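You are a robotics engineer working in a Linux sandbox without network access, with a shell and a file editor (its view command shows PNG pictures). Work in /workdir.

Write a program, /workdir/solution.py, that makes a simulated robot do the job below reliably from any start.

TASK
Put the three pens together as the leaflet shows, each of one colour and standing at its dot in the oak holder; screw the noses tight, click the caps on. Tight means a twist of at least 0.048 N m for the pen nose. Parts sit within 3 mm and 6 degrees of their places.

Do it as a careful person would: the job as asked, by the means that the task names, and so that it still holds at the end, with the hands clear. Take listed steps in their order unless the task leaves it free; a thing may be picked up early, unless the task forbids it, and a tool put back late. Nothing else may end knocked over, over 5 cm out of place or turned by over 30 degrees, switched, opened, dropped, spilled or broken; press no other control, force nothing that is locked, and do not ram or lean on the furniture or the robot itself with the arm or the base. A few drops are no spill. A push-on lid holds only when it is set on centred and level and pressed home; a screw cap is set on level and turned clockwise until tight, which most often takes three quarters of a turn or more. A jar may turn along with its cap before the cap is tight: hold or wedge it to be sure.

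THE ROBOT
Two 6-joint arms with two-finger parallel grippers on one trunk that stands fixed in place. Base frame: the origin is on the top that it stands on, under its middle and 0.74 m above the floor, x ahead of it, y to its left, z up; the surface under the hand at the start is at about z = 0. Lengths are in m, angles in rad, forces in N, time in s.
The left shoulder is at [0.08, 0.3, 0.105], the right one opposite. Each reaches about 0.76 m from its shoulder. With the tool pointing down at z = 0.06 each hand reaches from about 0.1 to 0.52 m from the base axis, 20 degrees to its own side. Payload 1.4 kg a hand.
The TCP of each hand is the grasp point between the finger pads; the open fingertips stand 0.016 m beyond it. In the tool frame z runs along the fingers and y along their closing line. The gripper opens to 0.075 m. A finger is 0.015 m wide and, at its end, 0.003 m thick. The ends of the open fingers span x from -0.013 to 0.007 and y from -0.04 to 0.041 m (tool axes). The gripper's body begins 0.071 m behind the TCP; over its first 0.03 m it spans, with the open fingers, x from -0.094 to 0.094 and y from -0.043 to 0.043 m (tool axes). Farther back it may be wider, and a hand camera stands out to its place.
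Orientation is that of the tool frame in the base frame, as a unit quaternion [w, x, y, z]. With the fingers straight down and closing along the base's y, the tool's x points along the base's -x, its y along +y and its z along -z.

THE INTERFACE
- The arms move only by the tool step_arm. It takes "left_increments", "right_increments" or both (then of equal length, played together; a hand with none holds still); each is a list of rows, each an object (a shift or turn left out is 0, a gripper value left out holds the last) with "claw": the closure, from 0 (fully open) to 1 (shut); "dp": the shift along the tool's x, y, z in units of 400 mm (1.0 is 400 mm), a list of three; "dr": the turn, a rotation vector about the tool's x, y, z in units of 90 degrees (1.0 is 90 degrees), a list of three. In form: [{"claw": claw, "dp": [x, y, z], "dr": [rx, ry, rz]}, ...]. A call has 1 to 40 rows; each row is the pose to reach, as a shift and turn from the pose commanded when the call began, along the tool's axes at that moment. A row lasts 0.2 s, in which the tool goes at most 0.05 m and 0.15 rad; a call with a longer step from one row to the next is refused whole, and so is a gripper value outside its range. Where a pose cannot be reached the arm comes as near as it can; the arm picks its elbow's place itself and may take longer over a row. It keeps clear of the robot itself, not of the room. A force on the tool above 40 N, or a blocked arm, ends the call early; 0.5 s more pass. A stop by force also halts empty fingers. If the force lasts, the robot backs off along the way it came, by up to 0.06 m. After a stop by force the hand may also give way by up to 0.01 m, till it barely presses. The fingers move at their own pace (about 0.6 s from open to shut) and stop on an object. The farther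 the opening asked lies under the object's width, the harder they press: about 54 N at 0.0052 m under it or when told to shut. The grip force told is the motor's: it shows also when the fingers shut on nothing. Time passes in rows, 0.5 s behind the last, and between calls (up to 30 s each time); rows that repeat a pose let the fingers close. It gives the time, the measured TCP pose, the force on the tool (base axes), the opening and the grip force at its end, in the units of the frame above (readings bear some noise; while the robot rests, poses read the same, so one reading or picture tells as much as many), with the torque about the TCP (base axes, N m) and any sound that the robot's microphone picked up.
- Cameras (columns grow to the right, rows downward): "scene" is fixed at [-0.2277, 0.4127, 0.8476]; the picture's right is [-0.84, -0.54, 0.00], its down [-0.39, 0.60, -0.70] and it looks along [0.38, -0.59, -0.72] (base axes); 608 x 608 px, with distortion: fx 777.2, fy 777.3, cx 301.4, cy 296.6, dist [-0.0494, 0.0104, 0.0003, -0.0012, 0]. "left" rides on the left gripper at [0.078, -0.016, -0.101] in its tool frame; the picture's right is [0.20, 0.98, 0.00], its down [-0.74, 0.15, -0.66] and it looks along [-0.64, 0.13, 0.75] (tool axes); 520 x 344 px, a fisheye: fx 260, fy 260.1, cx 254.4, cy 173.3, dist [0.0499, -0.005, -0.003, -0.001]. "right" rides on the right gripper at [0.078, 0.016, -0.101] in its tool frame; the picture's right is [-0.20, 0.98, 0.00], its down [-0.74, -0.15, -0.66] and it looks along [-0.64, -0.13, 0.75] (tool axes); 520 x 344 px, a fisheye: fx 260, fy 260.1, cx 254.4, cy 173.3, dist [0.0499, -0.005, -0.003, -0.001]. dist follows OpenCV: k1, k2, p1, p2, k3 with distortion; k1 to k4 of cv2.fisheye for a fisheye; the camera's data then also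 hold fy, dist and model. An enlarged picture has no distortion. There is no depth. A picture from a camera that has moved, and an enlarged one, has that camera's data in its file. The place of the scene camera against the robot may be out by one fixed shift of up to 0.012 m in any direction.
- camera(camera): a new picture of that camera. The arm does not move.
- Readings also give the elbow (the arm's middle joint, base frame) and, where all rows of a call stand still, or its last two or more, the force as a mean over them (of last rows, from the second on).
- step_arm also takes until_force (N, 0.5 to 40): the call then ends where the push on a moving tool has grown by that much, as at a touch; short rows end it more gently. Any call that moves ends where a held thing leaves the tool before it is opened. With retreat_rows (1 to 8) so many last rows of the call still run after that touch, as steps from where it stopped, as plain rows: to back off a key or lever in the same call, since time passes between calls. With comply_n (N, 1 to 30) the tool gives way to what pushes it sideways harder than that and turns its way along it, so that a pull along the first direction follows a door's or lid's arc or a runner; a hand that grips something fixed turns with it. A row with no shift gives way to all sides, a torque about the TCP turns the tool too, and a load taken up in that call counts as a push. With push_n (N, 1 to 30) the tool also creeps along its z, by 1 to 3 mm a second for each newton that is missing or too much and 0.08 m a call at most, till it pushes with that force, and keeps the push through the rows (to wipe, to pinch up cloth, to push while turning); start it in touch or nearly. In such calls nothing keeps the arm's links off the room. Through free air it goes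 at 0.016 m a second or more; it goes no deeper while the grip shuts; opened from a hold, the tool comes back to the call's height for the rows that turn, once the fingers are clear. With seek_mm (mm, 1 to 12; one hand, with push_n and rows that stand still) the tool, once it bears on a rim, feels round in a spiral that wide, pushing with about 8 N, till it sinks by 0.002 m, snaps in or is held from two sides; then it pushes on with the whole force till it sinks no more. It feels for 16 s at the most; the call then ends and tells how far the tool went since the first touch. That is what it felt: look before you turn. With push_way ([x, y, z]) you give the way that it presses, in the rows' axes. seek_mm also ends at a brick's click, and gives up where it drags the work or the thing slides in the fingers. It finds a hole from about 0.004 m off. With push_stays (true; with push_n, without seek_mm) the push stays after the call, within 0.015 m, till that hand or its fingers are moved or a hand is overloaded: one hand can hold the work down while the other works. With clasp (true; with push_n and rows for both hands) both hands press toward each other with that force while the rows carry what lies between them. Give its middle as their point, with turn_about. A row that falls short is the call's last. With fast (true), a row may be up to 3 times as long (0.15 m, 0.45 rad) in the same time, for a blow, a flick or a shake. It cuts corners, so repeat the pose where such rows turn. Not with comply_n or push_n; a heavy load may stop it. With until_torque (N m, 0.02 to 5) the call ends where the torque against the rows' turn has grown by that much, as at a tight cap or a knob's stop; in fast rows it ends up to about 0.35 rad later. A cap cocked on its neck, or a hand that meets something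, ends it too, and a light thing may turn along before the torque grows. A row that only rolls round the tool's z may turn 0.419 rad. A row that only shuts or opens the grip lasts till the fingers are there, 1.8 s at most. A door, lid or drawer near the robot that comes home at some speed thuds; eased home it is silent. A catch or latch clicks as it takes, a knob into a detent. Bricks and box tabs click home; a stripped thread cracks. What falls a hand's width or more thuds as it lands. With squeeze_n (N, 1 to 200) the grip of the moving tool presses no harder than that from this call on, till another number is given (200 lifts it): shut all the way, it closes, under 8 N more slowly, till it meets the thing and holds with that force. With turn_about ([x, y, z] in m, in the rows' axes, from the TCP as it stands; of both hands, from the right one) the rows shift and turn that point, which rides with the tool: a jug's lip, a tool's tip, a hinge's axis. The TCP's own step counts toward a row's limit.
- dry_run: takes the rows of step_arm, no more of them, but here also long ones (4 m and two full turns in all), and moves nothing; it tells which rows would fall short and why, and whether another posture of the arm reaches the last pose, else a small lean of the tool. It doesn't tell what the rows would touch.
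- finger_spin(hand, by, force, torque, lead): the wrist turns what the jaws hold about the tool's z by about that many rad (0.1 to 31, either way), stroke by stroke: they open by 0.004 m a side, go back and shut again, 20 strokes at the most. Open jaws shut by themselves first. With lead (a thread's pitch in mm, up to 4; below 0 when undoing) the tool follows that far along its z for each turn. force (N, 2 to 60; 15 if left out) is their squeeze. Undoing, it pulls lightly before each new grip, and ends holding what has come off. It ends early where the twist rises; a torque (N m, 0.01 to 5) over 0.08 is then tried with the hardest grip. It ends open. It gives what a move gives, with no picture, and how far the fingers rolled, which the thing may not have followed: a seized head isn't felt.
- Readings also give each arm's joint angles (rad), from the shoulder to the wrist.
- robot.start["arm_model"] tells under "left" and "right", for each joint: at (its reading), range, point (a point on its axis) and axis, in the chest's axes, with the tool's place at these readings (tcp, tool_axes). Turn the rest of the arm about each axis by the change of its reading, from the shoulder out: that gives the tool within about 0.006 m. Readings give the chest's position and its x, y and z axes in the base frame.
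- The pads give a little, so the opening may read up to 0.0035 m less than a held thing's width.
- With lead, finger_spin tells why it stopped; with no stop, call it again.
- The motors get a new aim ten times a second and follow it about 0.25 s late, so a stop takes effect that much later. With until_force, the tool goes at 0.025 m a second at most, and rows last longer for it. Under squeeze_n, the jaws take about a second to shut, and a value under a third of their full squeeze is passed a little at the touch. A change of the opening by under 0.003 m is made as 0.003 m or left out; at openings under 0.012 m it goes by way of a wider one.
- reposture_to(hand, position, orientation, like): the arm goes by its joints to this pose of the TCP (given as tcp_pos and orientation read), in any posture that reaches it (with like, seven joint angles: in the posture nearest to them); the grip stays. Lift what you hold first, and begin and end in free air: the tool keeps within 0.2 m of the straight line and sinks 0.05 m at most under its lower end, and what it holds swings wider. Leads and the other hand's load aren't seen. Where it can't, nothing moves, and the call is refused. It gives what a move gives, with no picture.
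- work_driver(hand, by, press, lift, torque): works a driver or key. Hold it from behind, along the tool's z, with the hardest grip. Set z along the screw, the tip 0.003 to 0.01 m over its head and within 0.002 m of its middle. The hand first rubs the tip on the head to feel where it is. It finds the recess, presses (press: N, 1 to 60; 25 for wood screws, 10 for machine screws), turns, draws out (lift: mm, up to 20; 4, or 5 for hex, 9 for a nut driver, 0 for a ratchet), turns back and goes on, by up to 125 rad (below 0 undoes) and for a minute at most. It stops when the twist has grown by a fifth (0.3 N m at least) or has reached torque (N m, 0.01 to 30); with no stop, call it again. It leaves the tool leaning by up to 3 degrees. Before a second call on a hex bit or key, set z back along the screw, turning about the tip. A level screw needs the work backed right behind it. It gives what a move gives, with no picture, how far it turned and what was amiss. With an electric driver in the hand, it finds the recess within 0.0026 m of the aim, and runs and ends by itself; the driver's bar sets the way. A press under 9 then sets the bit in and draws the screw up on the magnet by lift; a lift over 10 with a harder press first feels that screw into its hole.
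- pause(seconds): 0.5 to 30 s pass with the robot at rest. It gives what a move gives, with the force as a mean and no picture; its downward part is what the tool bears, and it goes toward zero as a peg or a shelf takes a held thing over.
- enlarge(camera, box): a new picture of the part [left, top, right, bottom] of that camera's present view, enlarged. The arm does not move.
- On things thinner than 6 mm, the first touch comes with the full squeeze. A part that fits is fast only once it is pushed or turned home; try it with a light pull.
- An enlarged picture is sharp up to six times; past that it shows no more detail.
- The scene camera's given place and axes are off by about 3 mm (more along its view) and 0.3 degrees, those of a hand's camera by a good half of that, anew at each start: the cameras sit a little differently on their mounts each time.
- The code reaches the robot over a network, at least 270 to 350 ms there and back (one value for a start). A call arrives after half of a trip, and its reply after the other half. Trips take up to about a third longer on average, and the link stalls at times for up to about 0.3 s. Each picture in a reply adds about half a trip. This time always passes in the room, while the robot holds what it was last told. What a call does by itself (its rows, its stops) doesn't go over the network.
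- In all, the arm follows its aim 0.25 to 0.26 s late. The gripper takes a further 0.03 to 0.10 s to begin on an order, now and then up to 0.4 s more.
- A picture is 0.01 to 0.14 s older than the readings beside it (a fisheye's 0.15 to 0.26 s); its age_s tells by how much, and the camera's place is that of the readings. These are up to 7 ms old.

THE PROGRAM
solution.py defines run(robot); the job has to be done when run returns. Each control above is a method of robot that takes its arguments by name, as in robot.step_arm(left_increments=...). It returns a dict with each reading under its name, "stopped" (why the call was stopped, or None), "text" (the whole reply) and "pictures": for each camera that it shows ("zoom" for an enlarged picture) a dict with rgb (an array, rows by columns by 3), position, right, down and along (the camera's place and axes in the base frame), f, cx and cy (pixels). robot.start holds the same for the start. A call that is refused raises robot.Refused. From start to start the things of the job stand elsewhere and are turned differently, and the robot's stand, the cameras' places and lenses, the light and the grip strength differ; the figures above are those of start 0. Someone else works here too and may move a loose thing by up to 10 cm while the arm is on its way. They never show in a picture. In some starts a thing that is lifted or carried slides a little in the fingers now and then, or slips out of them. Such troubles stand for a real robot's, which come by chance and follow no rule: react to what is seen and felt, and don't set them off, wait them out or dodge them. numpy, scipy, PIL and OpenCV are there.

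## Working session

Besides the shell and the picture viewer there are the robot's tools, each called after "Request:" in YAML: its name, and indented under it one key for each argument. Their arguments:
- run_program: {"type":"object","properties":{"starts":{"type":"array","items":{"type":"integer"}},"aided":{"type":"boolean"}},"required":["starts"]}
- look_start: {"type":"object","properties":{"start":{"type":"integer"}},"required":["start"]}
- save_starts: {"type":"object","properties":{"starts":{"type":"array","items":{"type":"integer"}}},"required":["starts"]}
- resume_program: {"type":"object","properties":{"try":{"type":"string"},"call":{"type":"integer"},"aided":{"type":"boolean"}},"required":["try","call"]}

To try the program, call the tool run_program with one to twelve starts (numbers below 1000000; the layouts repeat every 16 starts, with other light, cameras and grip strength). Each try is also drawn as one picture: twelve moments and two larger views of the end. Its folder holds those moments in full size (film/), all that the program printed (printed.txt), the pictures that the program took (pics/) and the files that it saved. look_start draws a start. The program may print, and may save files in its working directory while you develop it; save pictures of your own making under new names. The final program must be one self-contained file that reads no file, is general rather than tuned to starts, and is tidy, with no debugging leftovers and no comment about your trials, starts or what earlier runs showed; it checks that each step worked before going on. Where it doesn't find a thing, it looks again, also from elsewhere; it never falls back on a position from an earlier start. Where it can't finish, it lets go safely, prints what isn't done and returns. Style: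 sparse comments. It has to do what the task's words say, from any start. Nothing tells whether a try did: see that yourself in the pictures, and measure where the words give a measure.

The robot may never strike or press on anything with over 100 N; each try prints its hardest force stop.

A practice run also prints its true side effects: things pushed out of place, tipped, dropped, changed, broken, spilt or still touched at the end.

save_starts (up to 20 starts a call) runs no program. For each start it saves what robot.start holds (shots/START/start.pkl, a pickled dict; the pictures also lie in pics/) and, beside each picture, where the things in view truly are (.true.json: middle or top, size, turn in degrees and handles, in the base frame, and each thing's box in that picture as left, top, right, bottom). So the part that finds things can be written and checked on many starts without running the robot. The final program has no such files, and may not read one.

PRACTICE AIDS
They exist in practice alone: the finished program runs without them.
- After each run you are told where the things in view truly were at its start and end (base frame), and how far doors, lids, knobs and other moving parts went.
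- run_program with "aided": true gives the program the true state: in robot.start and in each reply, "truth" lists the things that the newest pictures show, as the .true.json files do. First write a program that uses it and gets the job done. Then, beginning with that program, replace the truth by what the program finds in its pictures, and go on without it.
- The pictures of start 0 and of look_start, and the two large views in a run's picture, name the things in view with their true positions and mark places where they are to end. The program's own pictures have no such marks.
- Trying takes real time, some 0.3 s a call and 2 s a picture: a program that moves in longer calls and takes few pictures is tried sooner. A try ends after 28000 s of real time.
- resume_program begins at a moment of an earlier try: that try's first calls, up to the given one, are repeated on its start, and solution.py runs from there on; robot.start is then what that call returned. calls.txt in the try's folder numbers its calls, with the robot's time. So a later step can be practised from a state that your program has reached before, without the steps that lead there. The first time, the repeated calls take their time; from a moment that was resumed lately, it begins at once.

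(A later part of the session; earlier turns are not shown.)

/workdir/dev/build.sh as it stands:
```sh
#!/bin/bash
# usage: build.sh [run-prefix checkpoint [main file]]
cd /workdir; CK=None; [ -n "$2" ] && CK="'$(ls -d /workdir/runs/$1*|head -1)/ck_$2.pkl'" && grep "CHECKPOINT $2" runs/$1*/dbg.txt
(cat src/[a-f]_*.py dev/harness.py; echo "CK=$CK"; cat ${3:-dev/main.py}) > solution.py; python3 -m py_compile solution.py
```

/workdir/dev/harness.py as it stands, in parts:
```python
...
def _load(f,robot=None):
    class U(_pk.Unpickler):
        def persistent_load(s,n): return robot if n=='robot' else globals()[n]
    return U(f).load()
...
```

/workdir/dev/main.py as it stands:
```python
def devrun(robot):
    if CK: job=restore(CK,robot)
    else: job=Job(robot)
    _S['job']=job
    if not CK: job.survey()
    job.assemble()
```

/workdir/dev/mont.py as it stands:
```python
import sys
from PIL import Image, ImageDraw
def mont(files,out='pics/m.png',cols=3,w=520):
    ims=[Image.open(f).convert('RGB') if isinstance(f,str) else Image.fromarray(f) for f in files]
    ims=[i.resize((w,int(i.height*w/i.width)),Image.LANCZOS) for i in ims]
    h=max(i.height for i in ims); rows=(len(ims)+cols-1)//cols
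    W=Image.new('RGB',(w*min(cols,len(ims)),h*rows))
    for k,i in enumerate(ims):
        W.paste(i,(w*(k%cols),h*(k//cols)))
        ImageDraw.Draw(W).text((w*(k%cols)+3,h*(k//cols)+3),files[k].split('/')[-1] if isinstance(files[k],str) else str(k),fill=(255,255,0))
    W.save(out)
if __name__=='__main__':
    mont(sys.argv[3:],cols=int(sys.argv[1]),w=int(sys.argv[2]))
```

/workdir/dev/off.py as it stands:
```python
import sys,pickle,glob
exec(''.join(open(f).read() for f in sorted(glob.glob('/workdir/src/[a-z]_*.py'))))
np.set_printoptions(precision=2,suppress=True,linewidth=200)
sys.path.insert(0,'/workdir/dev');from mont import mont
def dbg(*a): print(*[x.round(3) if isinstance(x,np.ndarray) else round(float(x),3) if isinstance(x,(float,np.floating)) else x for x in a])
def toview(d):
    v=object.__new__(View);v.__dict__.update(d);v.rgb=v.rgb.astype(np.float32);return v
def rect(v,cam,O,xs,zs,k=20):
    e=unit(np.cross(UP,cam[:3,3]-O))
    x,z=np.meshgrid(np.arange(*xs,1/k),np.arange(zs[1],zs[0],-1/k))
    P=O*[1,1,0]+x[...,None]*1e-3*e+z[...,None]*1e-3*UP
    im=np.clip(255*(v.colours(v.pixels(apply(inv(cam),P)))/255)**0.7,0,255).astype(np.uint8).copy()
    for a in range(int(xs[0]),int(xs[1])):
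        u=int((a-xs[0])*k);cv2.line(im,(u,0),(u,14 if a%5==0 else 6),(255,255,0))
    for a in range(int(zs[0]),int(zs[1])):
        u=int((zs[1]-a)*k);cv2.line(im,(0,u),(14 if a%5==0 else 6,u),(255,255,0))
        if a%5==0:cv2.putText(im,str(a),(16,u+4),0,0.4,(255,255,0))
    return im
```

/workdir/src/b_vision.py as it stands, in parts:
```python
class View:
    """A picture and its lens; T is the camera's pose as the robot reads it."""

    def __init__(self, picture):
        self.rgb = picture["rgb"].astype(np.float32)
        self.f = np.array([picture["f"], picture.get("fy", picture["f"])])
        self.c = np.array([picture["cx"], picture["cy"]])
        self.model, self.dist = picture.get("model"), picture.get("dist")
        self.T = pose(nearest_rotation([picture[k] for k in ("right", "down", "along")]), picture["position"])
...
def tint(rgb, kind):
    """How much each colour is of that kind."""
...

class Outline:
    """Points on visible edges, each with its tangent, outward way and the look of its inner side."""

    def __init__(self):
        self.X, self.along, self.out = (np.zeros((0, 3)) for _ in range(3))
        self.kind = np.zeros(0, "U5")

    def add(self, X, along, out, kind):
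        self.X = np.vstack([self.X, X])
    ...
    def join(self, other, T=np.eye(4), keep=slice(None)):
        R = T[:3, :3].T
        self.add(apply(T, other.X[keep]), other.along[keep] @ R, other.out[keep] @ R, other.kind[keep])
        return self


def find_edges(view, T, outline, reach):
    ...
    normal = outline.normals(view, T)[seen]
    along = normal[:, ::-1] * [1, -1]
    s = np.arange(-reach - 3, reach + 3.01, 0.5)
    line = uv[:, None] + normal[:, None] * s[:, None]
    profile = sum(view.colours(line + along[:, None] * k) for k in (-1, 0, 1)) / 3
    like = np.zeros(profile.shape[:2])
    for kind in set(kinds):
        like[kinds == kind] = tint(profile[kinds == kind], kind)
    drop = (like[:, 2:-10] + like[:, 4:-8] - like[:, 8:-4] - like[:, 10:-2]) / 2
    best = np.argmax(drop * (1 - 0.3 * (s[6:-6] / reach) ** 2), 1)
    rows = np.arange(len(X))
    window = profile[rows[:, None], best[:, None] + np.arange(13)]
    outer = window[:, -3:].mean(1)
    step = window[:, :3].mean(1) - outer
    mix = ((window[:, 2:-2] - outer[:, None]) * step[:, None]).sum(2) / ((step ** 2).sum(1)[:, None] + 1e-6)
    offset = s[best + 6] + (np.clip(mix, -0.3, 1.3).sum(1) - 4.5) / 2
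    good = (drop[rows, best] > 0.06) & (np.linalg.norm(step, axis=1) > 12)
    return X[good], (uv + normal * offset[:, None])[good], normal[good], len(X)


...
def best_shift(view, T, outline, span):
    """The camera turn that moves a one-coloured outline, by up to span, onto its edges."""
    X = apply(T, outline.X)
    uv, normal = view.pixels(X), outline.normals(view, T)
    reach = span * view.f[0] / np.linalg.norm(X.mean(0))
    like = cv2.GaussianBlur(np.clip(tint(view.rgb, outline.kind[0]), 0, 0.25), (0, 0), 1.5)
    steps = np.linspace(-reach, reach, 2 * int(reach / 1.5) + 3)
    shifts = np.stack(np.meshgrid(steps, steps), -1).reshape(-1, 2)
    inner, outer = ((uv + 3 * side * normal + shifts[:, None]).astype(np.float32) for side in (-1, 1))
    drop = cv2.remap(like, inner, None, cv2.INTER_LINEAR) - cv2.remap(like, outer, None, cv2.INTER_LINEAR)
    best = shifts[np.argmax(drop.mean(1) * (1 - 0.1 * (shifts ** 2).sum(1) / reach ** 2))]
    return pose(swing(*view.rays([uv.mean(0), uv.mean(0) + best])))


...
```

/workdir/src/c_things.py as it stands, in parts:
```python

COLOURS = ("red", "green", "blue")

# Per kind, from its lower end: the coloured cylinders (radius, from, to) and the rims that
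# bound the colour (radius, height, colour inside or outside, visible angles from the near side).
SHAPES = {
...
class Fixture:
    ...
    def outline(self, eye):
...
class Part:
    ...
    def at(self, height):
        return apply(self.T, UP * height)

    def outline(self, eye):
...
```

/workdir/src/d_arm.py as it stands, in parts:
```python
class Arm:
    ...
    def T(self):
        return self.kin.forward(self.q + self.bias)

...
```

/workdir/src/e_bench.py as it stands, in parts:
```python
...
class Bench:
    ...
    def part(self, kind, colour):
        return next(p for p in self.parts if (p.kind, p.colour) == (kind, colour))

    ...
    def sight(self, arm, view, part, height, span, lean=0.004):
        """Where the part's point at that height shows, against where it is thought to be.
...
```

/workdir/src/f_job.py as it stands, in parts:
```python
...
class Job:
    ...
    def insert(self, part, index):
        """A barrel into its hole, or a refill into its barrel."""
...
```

View /workdir/pics/m.png

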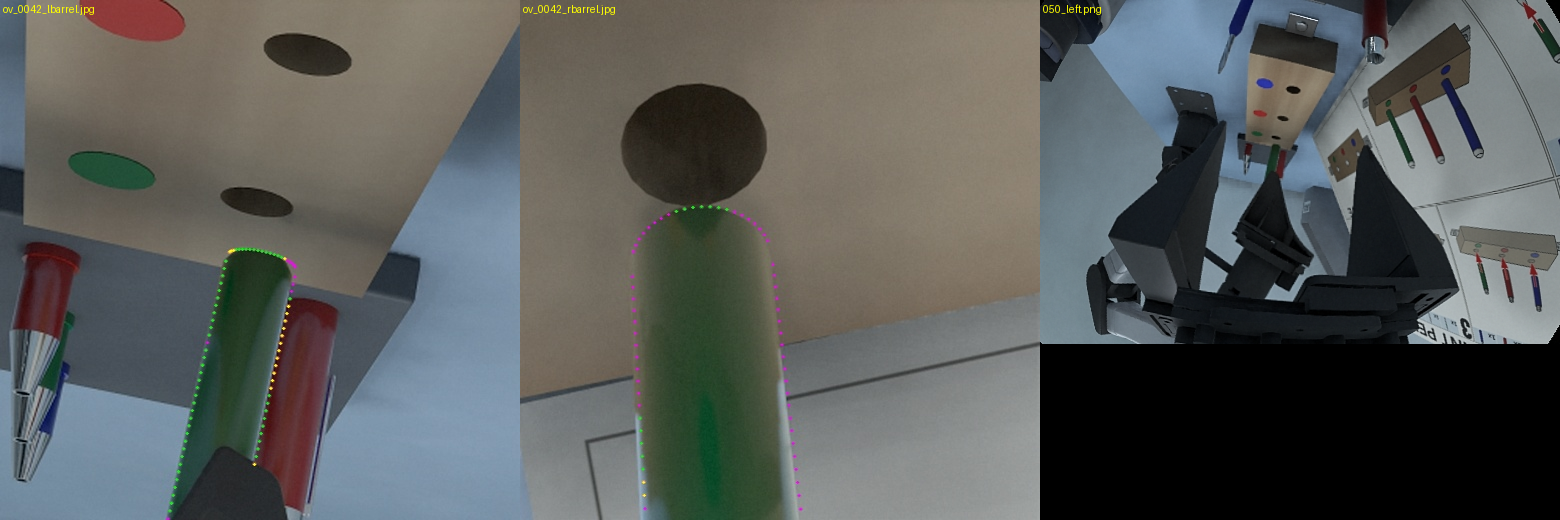

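```bash
cd /workdir && python3 - <<'E'
import re
s=open('src/b_vision.py').read()
s=s.replace('''    drop = (like[:, 2:-10] + like[:, 4:-8] - like[:, 8:-4] - like[:, 10:-2]) / 2
''','''    drop = (like[:, 2:-10] + like[:, 4:-8] - like[:, 8:-4] - like[:, 10:-2]) / 2
    if not view.model:
        glossy = np.isin(kinds, COLOURS)
        drop[glossy] = 0.3 * np.maximum(drop[glossy], 0) + contrast(profile[glossy, 3:-9] - profile[glossy, 9:-3])
''')
s=s.replace('''good = (drop[rows, best] > 0.06) & (np.linalg.norm(step, axis=1) > 12)''','''good = (drop[rows, best] > 0.06) & (np.linalg.norm(step, axis=1) > (12 if view.model else 7))''')
s=s.replace('''class Outline:''','''def contrast(step):
    """The worth of a sharp step in colour; glossy parts mirror what is around them at their edges."""
    size = np.linalg.norm(step, axis=-1)
    return 0.2 * size / (size + 16)


class Outline:''')
old=s[s.index('    like = cv2.GaussianBlur(np.clip(tint'):s.index('    best = shifts[np.argmax')]
new='''    image = cv2.GaussianBlur(np.dstack([view.rgb, np.clip(tint(view.rgb, outline.kind[0]), 0, 0.25)]), (0, 0), 1.2)
    steps = np.linspace(-reach, reach, min(151, 2 * int(reach / 1.5) + 3))
    shifts = np.stack(np.meshgrid(steps, steps), -1).reshape(-1, 2)
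    inner, outer, core = (cv2.remap(image, (uv + far * normal + shifts[:, None]).astype(np.float32), None, cv2.INTER_LINEAR,
                                    borderMode=cv2.BORDER_REPLICATE) for far in (-2, 2, -14))
    drop = contrast((inner - outer)[..., :3]) + 0.3 * (inner + core - 2 * outer)[..., 3]
'''
s=s.replace(old,new)
s=s.replace('''class View:''','''COLOURS = ("red", "green", "blue")


class View:''')
open('src/b_vision.py','w').write(s)
s=open('src/c_things.py').read()
s=s.replace('''COLOURS = ("red", "green", "blue")

''','')
open('src/c_things.py','w').write(s)
E
cat > dev/off2.py <<'E'
# offline: source + harness, for kept views
import sys,glob,os
exec(''.join(open(f).read() for f in sorted(glob.glob('/workdir/src/[a-z]_*.py')))+open('/workdir/dev/harness.py').read())
sys.path.insert(0,'/workdir/dev');from mont import mont
def dbg(*a): print(*[x.round(3) if isinstance(x,np.ndarray) else round(float(x),3) if isinstance(x,(float,np.floating)) else x for x in a])
IMS=[];_ov=overlay
def overlay(view,T,outline,name=None,k=None): IMS.append(_ov(view,T,outline,None,k))
def kept(run,n):
    b,arm,views=_load(open(glob.glob('/workdir/runs/%s*/kept/%04d.pkl'%(run,n))[0],'rb'))
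    for v in views: v.rgb=v.rgb.astype(np.float32)
    return b,arm,views
E
cat > dev/t7.py <<'E'
exec(open('/workdir/dev/off2.py').read())
import time
for n in (40,42):
    b,arm,views=kept('033',n);t=time.time()
    b.sight(arm,views[1],b.held,0,0.008,0.05 if n==42 else 0.004);print(time.time()-t)
mont(IMS,cols=2,w=700)
E
python3 dev/t7.py
```

```text
    sight right green barrel 0.794 50 [-0.43   2.057] lean 0.104
0.2489471435546875
    sight left green barrel 0.866 71 [1.637 1.246] lean -0.914
0.057168006896972656
```

View /workdir/pics/m.png

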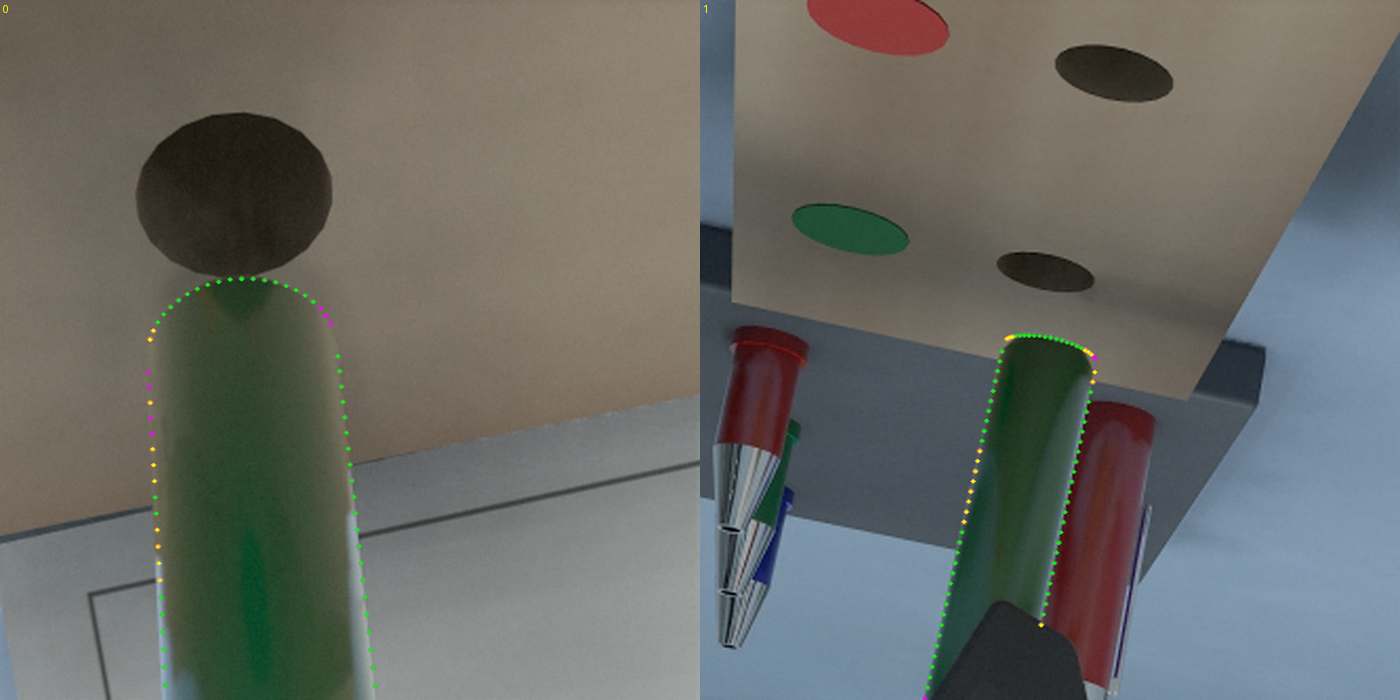

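```bash
cd /workdir && dev/build.sh 033 00
```

```text
12|21| CHECKPOINT 00 call 12
```

Request:
resume_program:
  try: "033_start0"
  call: 12
  aided: true

```text
start 0: the program ran to its end; ended at 301 s after 184 calls; force stops 0; side effects: pn refill green is still touched; picture: runs/034_start0/film.png
truly, at the start (base frame, m): pen barrel middle [0.217, 0.075, 0.043], turned -90.0 degrees; pen refill middle [0.153, 0.025, 0.057], turned -90.0 degrees; pen barrel middle [0.217, 0.025, 0.043], turned -90.0 degrees; pen refill middle [0.153, 0.075, 0.057], turned -90.0 degrees; pen barrel middle [0.217, 0.125, 0.043], turned -90.0 degrees; pen refill middle [0.153, 0.125, 0.057], turned -90.0 degrees; pen nose middle [0.153, -0.445, 0.03], turned -90.0 degrees; pen cap middle [0.218, -0.395, 0.042], turned -90.0 degrees; pen nose middle [0.153, -0.345, 0.03], turned -90.0 degrees; pen cap middle [0.218, -0.345, 0.042], turned -90.0 degrees; pen nose middle [0.153, -0.395, 0.03], turned -90.0 degrees; pen cap middle [0.218, -0.445, 0.042], turned -90.0 degrees; leaflet middle [0.341, -0.048, 0.133], turned -89.0 degrees; magazine file middle [0.475, -0.68, 0.155], turned -92.0 degrees
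truly, at the end (base frame, m): pen barrel middle [0.193, -0.095, 0.044], turned -90.0 degrees; pen refill middle [0.153, 0.025, 0.057], turned -90.0 degrees; pen barrel middle [0.193, -0.16, 0.044], turned -90.0 degrees; pen refill middle [0.153, 0.075, 0.057], turned -90.0 degrees; pen barrel middle [0.193, -0.225, 0.044], turned 162.0 degrees; pen refill middle [0.194, -0.224, 0.144], turned -165.0 degrees; pen nose middle [0.153, -0.445, 0.03], turned -90.0 degrees; pen cap middle [0.218, -0.395, 0.042], turned -90.0 degrees; pen nose middle [0.153, -0.345, 0.03], turned -90.0 degrees; pen cap middle [0.218, -0.345, 0.042], turned -90.0 degrees; pen nose middle [0.153, -0.395, 0.03], turned -90.0 degrees; pen cap middle [0.218, -0.445, 0.042], turned -90.0 degrees; leaflet middle [0.341, -0.048, 0.133], turned -89.0 degrees
EXC Trouble('the green refill does not show where it should')
```

```bash
cd /workdir && grep -v "look " runs/034_start0/dbg.txt | cut -c1-200; ls runs/034_start0/*.jpg | tail -12
```

```text
12|0| CHECKPOINT 00 call 12
14|26| choice right 0.052 106.447 [0.21 0.13 0.14]
15|26| travel right [0.21 0.13 0.14] cost 0.011 11 top 0.163
30|49| shut green barrel 11.2 [-0.45  0.55  1.47]
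33|53| choice right 0.0 1.867 [ 0.19 -0.22  0.1 ]
34|53| travel right [ 0.19 -0.22  0.1 ] cost 0.034 34 top 0.192
37|62| choice left 0.2 -88.123 [ 0.19 -0.02  0.14]
38|62| travel left [ 0.19 -0.02  0.14] cost 0.032 32 top 0.208
45|74|     sight right green barrel 0.851 57 [-0.38  2.82] lean 0.135
45|74|     sight left green barrel 0.881 74 [1.56 2.5 ] lean -0.859
45|74|   hold [-0.5  -1.45 -0.7 ] [-18.87  -0.   -54.1 ] rise 0.0
45|74| align green barrel 0 [ 2.49 -0.42  3.65] tilt [-1.4  -0.52]
45|74|       T barrel 194 -226 z45 y162 t1
50|78|     sight right green barrel 0.851 57 [-0.11  0.04] lean 0.374
50|78|     sight left green barrel 0.901 73 [-0.08  0.06] lean 0.026
50|78|   hold [-0.47 -1.55 -0.75] [-18.89  -0.   -54.1 ] rise 0.0
50|78| align green barrel 1 [ 1.34 -0.13 -0.04] tilt [-0.42 -0.02]
50|78|       T barrel 194 -225 z41 y162 t0
55|83|     sight right green barrel 0.9 63 [0.03 0.06] lean 0.372
55|83|     sight left green barrel 0.914 74 [-0.26 -0.04] lean 0.321
55|83|   hold [-0.52 -1.45 -0.72] [-19.2    0.02 -53.99] rise 0.0
55|83| align green barrel 0 [-0.39 -0.09 -0.67] tilt [0.31 0.07]
55|83|       T barrel 192 -225 z35 y162 t1
56|87| lower 0.029 [0.69 0.47 1.03] F [1.4 0.5 3.3]
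57|90| lower 0.008 [ 0.14 -0.52 -0.39] F [-1.   2.   7.1]
62|96|     sight left green barrel 0.964 81 [0.39 0.76] lean -0.5
62|96| CHECK green barrel [0.39 0.76] 0.5 0.964
62|96|       T barrel 193 -225 z6 y162 t0
62|96| CHECKPOINT 01 call 62
63|96| travel left [0.21 0.37 0.16] cost 0.035 35 top 0.231
65|106| choice right 0.032 1.439 [0.22 0.03 0.14]
66|106| travel right [0.22 0.03 0.14] cost 0.021 21 top 0.159
77|125| shut red barrel 11.9 [-0.33 -0.42 -1.43]
80|128| choice right 0.0 1.868 [ 0.19 -0.16  0.1 ]
81|128| travel right [ 0.19 -0.16  0.1 ] cost 0.016 16 top 0.131
84|133| choice left 0.201 -88.123 [0.19 0.04 0.14]
85|133| travel left [0.19 0.04 0.14] cost 0.029 29 top 0.219
92|144|     sight right red barrel 0.733 44 [0.02 1.6 ] lean 0.15
92|144|     sight left red barrel 0.775 62 [0.44 0.93] lean -0.486
92|144|   hold [-1.02 -1.35 -2.08] [-19.34   0.02 -53.94] rise 0.0
92|144| align red barrel 0 [1.17 0.46 2.46] tilt [-0.67 -0.55]
92|144|       T barrel 194 -160 z43 y-90 t1
97|149|     sight right red barrel 0.746 47 [-0.05  0.66] lean 0.247
97|149|     sight left red barrel 0.808 63 [0.3  0.13] lean -0.053
97|149|   hold [-1.29 -1.45 -2.08] [-19.29   0.01 -53.96] rise 0.0
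97|149| align red barrel 1 [ 0.84 -0.09  0.55] tilt [-0.28 -0.19]
97|149|       T barrel 193 -160 z42 y-90 t0
102|153|     sight right red barrel 0.881 59 [0.03 0.33] lean 0.309
102|153|     sight left red barrel 0.872 68 [-0.09 -0.05] lean -0.045
102|153|   hold [-1.15 -1.41 -2.1 ] [-19.25   0.01 -53.97] rise 0.0
102|153| align red barrel 0 [0.48 0.11 0.2 ] tilt [-0.04 -0.  ]
102|153|       T barrel 193 -160 z36 y-90 t0
103|157| lower 0.029 [ 0.4  -0.32  0.06] F [-0.1  1.9  1.4]
104|161| lower 0.008 [-0.34  0.19 -0.63] F [0. 0. 6.]
109|166|     sight left red barrel 0.952 80 [0.38 0.82] lean -0.411
109|166| CHECK red barrel [0.38 0.82] 0.411 0.952
109|166|       T barrel 193 -160 z6 y-90 t0
109|166| CHECKPOINT 02 call 109
110|166| travel left [0.21 0.37 0.16] cost 0.029 29 top 0.217
112|175| choice right -0.013 1.439 [0.21 0.08 0.14]
113|175| travel right [0.21 0.08 0.14] cost 0.021 21 top 0.161
128|200| shut blue barrel 11.9 [-0.77  0.5   0.88]
131|203| choice right 0.0 1.848 [ 0.19 -0.09  0.1 ]
132|203| travel right [ 0.19 -0.09  0.1 ] cost 0.016 16 top 0.134
135|209| choice left 0.2 -88.123 [0.18 0.11 0.14]
136|209| travel left [0.18 0.11 0.14] cost 0.02 20 top 0.177
143|218|     sight right blue barrel 0.755 40 [0.22 1.54] lean -0.298
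143|218|     sight left blue barrel 0.895 68 [0.98 0.92] lean -0.546
143|218|   hold [-0.94 -1.53 -0.48] [-19.31   0.07 -53.95] rise 0.0
143|218| align blue barrel 0 [1.5  1.81 3.23] tilt [-1.05 -0.88]
143|218|       T barrel 194 -94 z44 y-90 t1
148|222|     sight right blue barrel 0.778 49 [0.2  0.08] lean 0.065
148|222|     sight left blue barrel 0.91 71 [-0.25  0.12] lean 0.037
148|222|   hold [-0.81 -1.28 -0.77] [-19.35   0.07 -53.93] rise 0.0
148|222| align blue barrel 1 [0.7  0.75 1.49] tilt [-0.14 -0.34]
148|222|       T barrel 193 -95 z42 y-90 t0
153|227|     sight right blue barrel 0.912 62 [-0.05  0.19] lean 0.207
153|227|     sight left blue barrel 0.963 77 [-0.3  -0.15] lean -0.086
153|227|   hold [-0.39 -1.29 -0.75] [-19.27   0.07 -53.96] rise 0.0
153|227| align blue barrel 0 [-0.  -0.1  0.9] tilt [-0.14 -0.14]
153|227|       T barrel 193 -96 z36 y-90 t0
154|231| lower 0.029 [ 0.53 -0.07 -0.55] F [-1.1 -0.4  2. ]
155|234| lower 0.008 [ 0.02  0.48 -0.24] F [-0.2 -0.2  2.4]
160|240|     sight left blue barrel 0.988 83 [0.27 0.84] lean -0.145
160|240| CHECK blue barrel [0.27 0.84] 0.145 0.988
160|240|       T barrel 193 -95 z6 y-90 t0
160|240| CHECKPOINT 03 call 160
161|240| travel left [0.21 0.37 0.16] cost 0.02 20 top 0.177
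163|247| choice right -0.03 76.444 [0.15 0.13 0.14]
164|247| travel right [0.15 0.13 0.14] cost 0.022 22 top 0.161
181|274| shut green refill 4.3 [0.67 3.15 3.35]
184|278| choice right 0.0 1.83 [ 0.2  -0.22  0.17]
185|278| travel right [ 0.2  -0.22  0.17] cost 0.03 30 top 0.221
188|286| choice left 0.2 -88.123 [ 0.19 -0.02  0.14]
189|286| travel left [ 0.19 -0.02  0.14] cost 0.038 38 top 0.247
196|299|     sight right green barrel 0.833 70 [-0.25 -0.42] lean -0.188
196|299|     sight left green barrel 0.968 60 [0.41 1.13] lean -0.213
196|299|     sight right green refill 0.0 0 [0. 0.] lean 0.0
196|299|     sight left green refill 0.0 0 [0. 0.] lean -0.0
196|299| EXC Traceback (most recent call last):
  File "solution.py", line 1321, in devrun
    job.assemble()
    ~~~~~~~~~~~~^^
  File "solution.py", line 1234, in assemble
    {"nose": self.mount_nose, "cap": self.mount_cap}.get(part.kind, self.insert)(part, index)
    ~~~~~~~~~~~~~~~~~~~~~~~~~~~~~~~~~~~~~~~~~~~~~~~~~~~~~~~~~~~~~~~~~~~~~~~~~~~~^^^^^^^^^^^^^
  File "solution.py", line 1110, in insert
    self.align(index, barrel, 0.066, mouth + 0.008, 0.002, span=0.008)
    ~~~~~~~~~~^^^^^^^^^^^^^^^^^^^^^^^^^^^^^^^^^^^^^^^^^^^^^^^^^^^^^^^^
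  File "solution.py", line 1041, in align
    bench.compare(target, height, span if attempt == 0 else 0.002)
    ~~~~~~~~~~~~~^^^^^^^^^^^^^^^^^^^^^^^^^^^^^^^^^^^^^^^^^^^^^^^^^
  File "solution.py", line 826, in compare
    raise Trouble(f"the {thing} does not show where it should")
<run_path>.Trouble: the green refill does not show where it should

196|299| real time 123.072 cpu 13.222
runs/034_start0/ov_0109_lbarrel.jpg
runs/034_start0/ov_0143_lbarrel.jpg
runs/034_start0/ov_0143_rbarrel.jpg
runs/034_start0/ov_0148_lbarrel.jpg
runs/034_start0/ov_0148_rbarrel.jpg
runs/034_start0/ov_0153_lbarrel.jpg
runs/034_start0/ov_0153_rbarrel.jpg
runs/034_start0/ov_0160_lbarrel.jpg
runs/034_start0/ov_0196_lbarrel.jpg
runs/034_start0/ov_0196_lrefill.jpg
runs/034_start0/ov_0196_rbarrel.jpg
runs/034_start0/ov_0196_rrefill.jpg
```

```bash
cd /workdir && ls runs/034_start0/pics | tail -4; grep -A22 "^163|" runs/034_start0/dbg.txt | cut -c1-150; python3 dev/mont.py 3 520 runs/034_start0/ov_0196_*.jpg $(ls runs/034_start0/pics/*_left.png | tail -1) $(ls runs/034_start0/pics/*_right.png | tail -1)
```

```text
229_left.json
229_left.png
230_zoom.json
230_zoom.png
163|247| choice right -0.03 76.444 [0.15 0.13 0.14]
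164|247| travel right [0.15 0.13 0.14] cost 0.022 22 top 0.161
166|253|   look right barrel rack True 0.814 118 [ 2.63 -2.9  -1.13 -0.46  0.06 -0.82]
168|256|   look right barrel rack False 0.809 131 [ 0.12 -0.27  0.23 -0.01 -0.03 -0.02]
172|261|   look right barrel rack False 0.948 163 [-1.15  0.29 -0.61 -0.03  0.11  0.32]
176|267|   look right barrel rack False 0.958 161 [-0.41  0.08 -0.16 -0.    0.04  0.12]
181|274| shut green refill 4.3 [0.67 3.15 3.35]
182|274|   look right barrel rack False 0.938 106 [ 0.04 -0.   -0.03 -0.    0.01  0.01]
184|278| choice right 0.0 1.83 [ 0.2  -0.22  0.17]
185|278| travel right [ 0.2  -0.22  0.17] cost 0.03 30 top 0.221
187|286|   look right holder True 0.984 60 [ 0.92  1.71  2.48  0.93 -1.01  0.81]
188|286| choice left 0.2 -88.123 [ 0.19 -0.02  0.14]
189|286| travel left [ 0.19 -0.02  0.14] cost 0.038 38 top 0.247
191|296|   look left holder True 1.0 206 [ 1.78  1.15 -3.1   0.87 -0.12 -0.18]
193|299|   look right holder False 1.0 65 [ 0.38 -0.19  0.01 -0.08 -0.14 -0.12]
195|299|   look left holder False 1.0 206 [ 0.07 -0.06  0.04 -0.02 -0.02  0.  ]
196|299|     sight right green barrel 0.833 70 [-0.25 -0.42] lean -0.188
196|299|     sight left green barrel 0.968 60 [0.41 1.13] lean -0.213
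196|299|     sight right green refill 0.0 0 [0. 0.] lean 0.0
196|299|     sight left green refill 0.0 0 [0. 0.] lean -0.0
196|299| EXC Traceback (most recent call last):
  File "solution.py", line 1321, in devrun
    job.assemble()
```

View /workdir/pics/m.png

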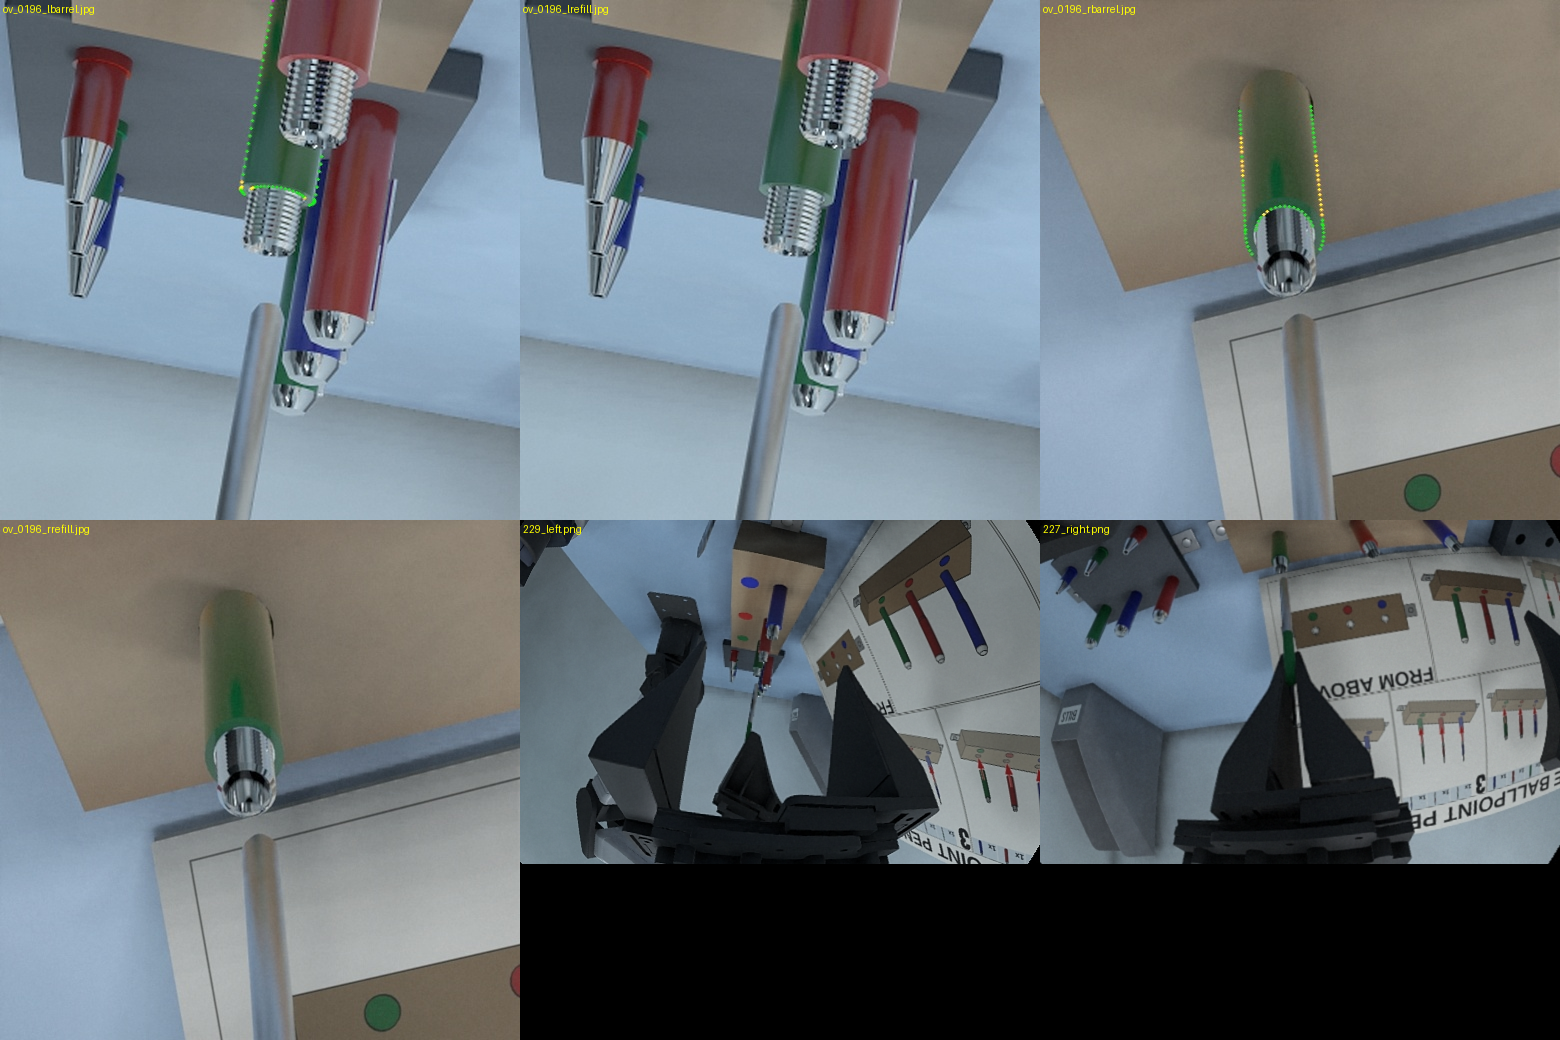

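```bash
cd /workdir && cat > dev/t8.py <<'E'
exec(open('/workdir/dev/off2.py').read())
exec(open('/workdir/dev/off.py').read().split('def toview')[1].split('\n',2)[2])
b,arm,views=kept('034',196)
cam=arm.T@arm.mount
O=b.held.at(0);print(O*1e3,b.held.T[:3,2])
ims=[rect(views[1],cam,O,(-12,12),(66,116),k=20)]
for n in (160,):
    b,arm,views=kept('034',n);cam=arm.T@arm.mount
    O=b.part('barrel','blue').at(0)
    ims.append(rect(views[1],cam,O,(-12,12),(40,90),k=20))
mont(ims,cols=2,w=480)
L=pickle.load(open('runs/034_start0/log.pkl','rb'))
for n,name,k,r in L:
    if 167<=n<=182 and name=='step_arm':
        rows=k['right_increments'];print(n,len(rows),np.array(rows[-1]['dp'])*400,np.array(rows[-1]['dr'])*90,np.array(r['right_tcp_pos'])*1e3,r['right_joint angles'],r['right_wrist_force'])
E
sed -i '1a import pickle' dev/t8.py; python3 dev/t8.py
```

```text
[ 195.3199 -221.4742   91.4123] [-0.0088 -0.0024  1.    ]
167 4 [ 2.3448  5.2488 17.9382] [-0.5074  1.135  -0.7533] [148.4 131.8 136.2] [1.37, 0.504, 0.0, 1.148, 1.127, 1.571, -0.003] [-1.1, -2.9, -0.3]
169 3 [-6.4972 -8.3905 -6.2716] [ 1.1471 -1.109   1.4279] [151.1 131.2 136.2] [1.363, 0.503, 0.0, 1.147, 1.127, 1.573, -0.002] [-1.3, -5.2, -2.7]
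170 3 [1.6876 5.0459 4.3428] [-0.9989  0.2418 -1.0212] [150.  133.5 136.4] [1.365, 0.504, 0.0, 1.147, 1.119, 1.569, -0.003] [-0.5, -4.9, -1.6]
171 8 [16.91   -2.2077 31.3788] [ 0.8787 -0.1303  0.6359] [149.5 132.   91.1] [1.367, 0.501, 0.0, 1.328, 0.958, 1.571, -0.002] [1.0, 5.9, 1.4]
173 4 [-5.9487 -6.9594 -9.337 ] [ 1.1686 -0.8418  0.5764] [151.6 131.8  92.1] [1.363, 0.501, 0.0, 1.326, 0.958, 1.576, -0.002] [-1.2, -1.8, -4.1]
174 4 [-1.7349  7.1816 -3.0578] [-1.7831 -0.4292 -0.2846] [150.7 133.6  95.3] [1.365, 0.501, 0.0, 1.314, 0.963, 1.571, -0.002] [0.4, 0.9, -1.0]
175 4 [ 8.9307 -5.2298 16.9306] [0.952  0.3228 0.3245] [151.6 134.3  85.3] [1.363, 0.501, 0.0, 1.356, 0.918, 1.573, 0.0] [0.7, 6.8, 1.7]
177 3 [ 7.1119 -3.7379  7.066 ] [0.8884 1.8496 0.1782] [153.4 133.7  84.6] [1.361, 0.501, 0.0, 1.356, 0.918, 1.576, -0.002] [-0.2, 3.1, 2.3]
178 3 [-1.3201  5.3775 -6.5724] [-0.9399 -0.8069 -0.3814] [152.9 133.7  84.9] [1.361, 0.501, 0.0, 1.356, 0.918, 1.574, -0.002] [0.1, 4.9, 1.7]
179 3 [-1.0493  0.0003  0.4916] [ 0.001  -0.4606  0.0024] [152.  130.6  81. ] [1.361, 0.499, 0.0, 1.37, 0.918, 1.574, -0.002] [0.9, 7.8, 1.4]
180 4 [-13.1685  -0.0802 -10.1407] [ 0.0044 -2.1038  0.0109] [153.1 135.7  87.5] [1.361, 0.499, 0.0, 1.349, 0.918, 1.574, -0.002] [-0.3, -1.8, -3.9]
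181 3 [0. 0. 0.] [0. 0. 0.] [153.4 135.8  87.8] [1.361, 0.499, 0.0, 1.349, 0.918, 1.574, -0.002] [0.2, 1.0, -0.9]
```

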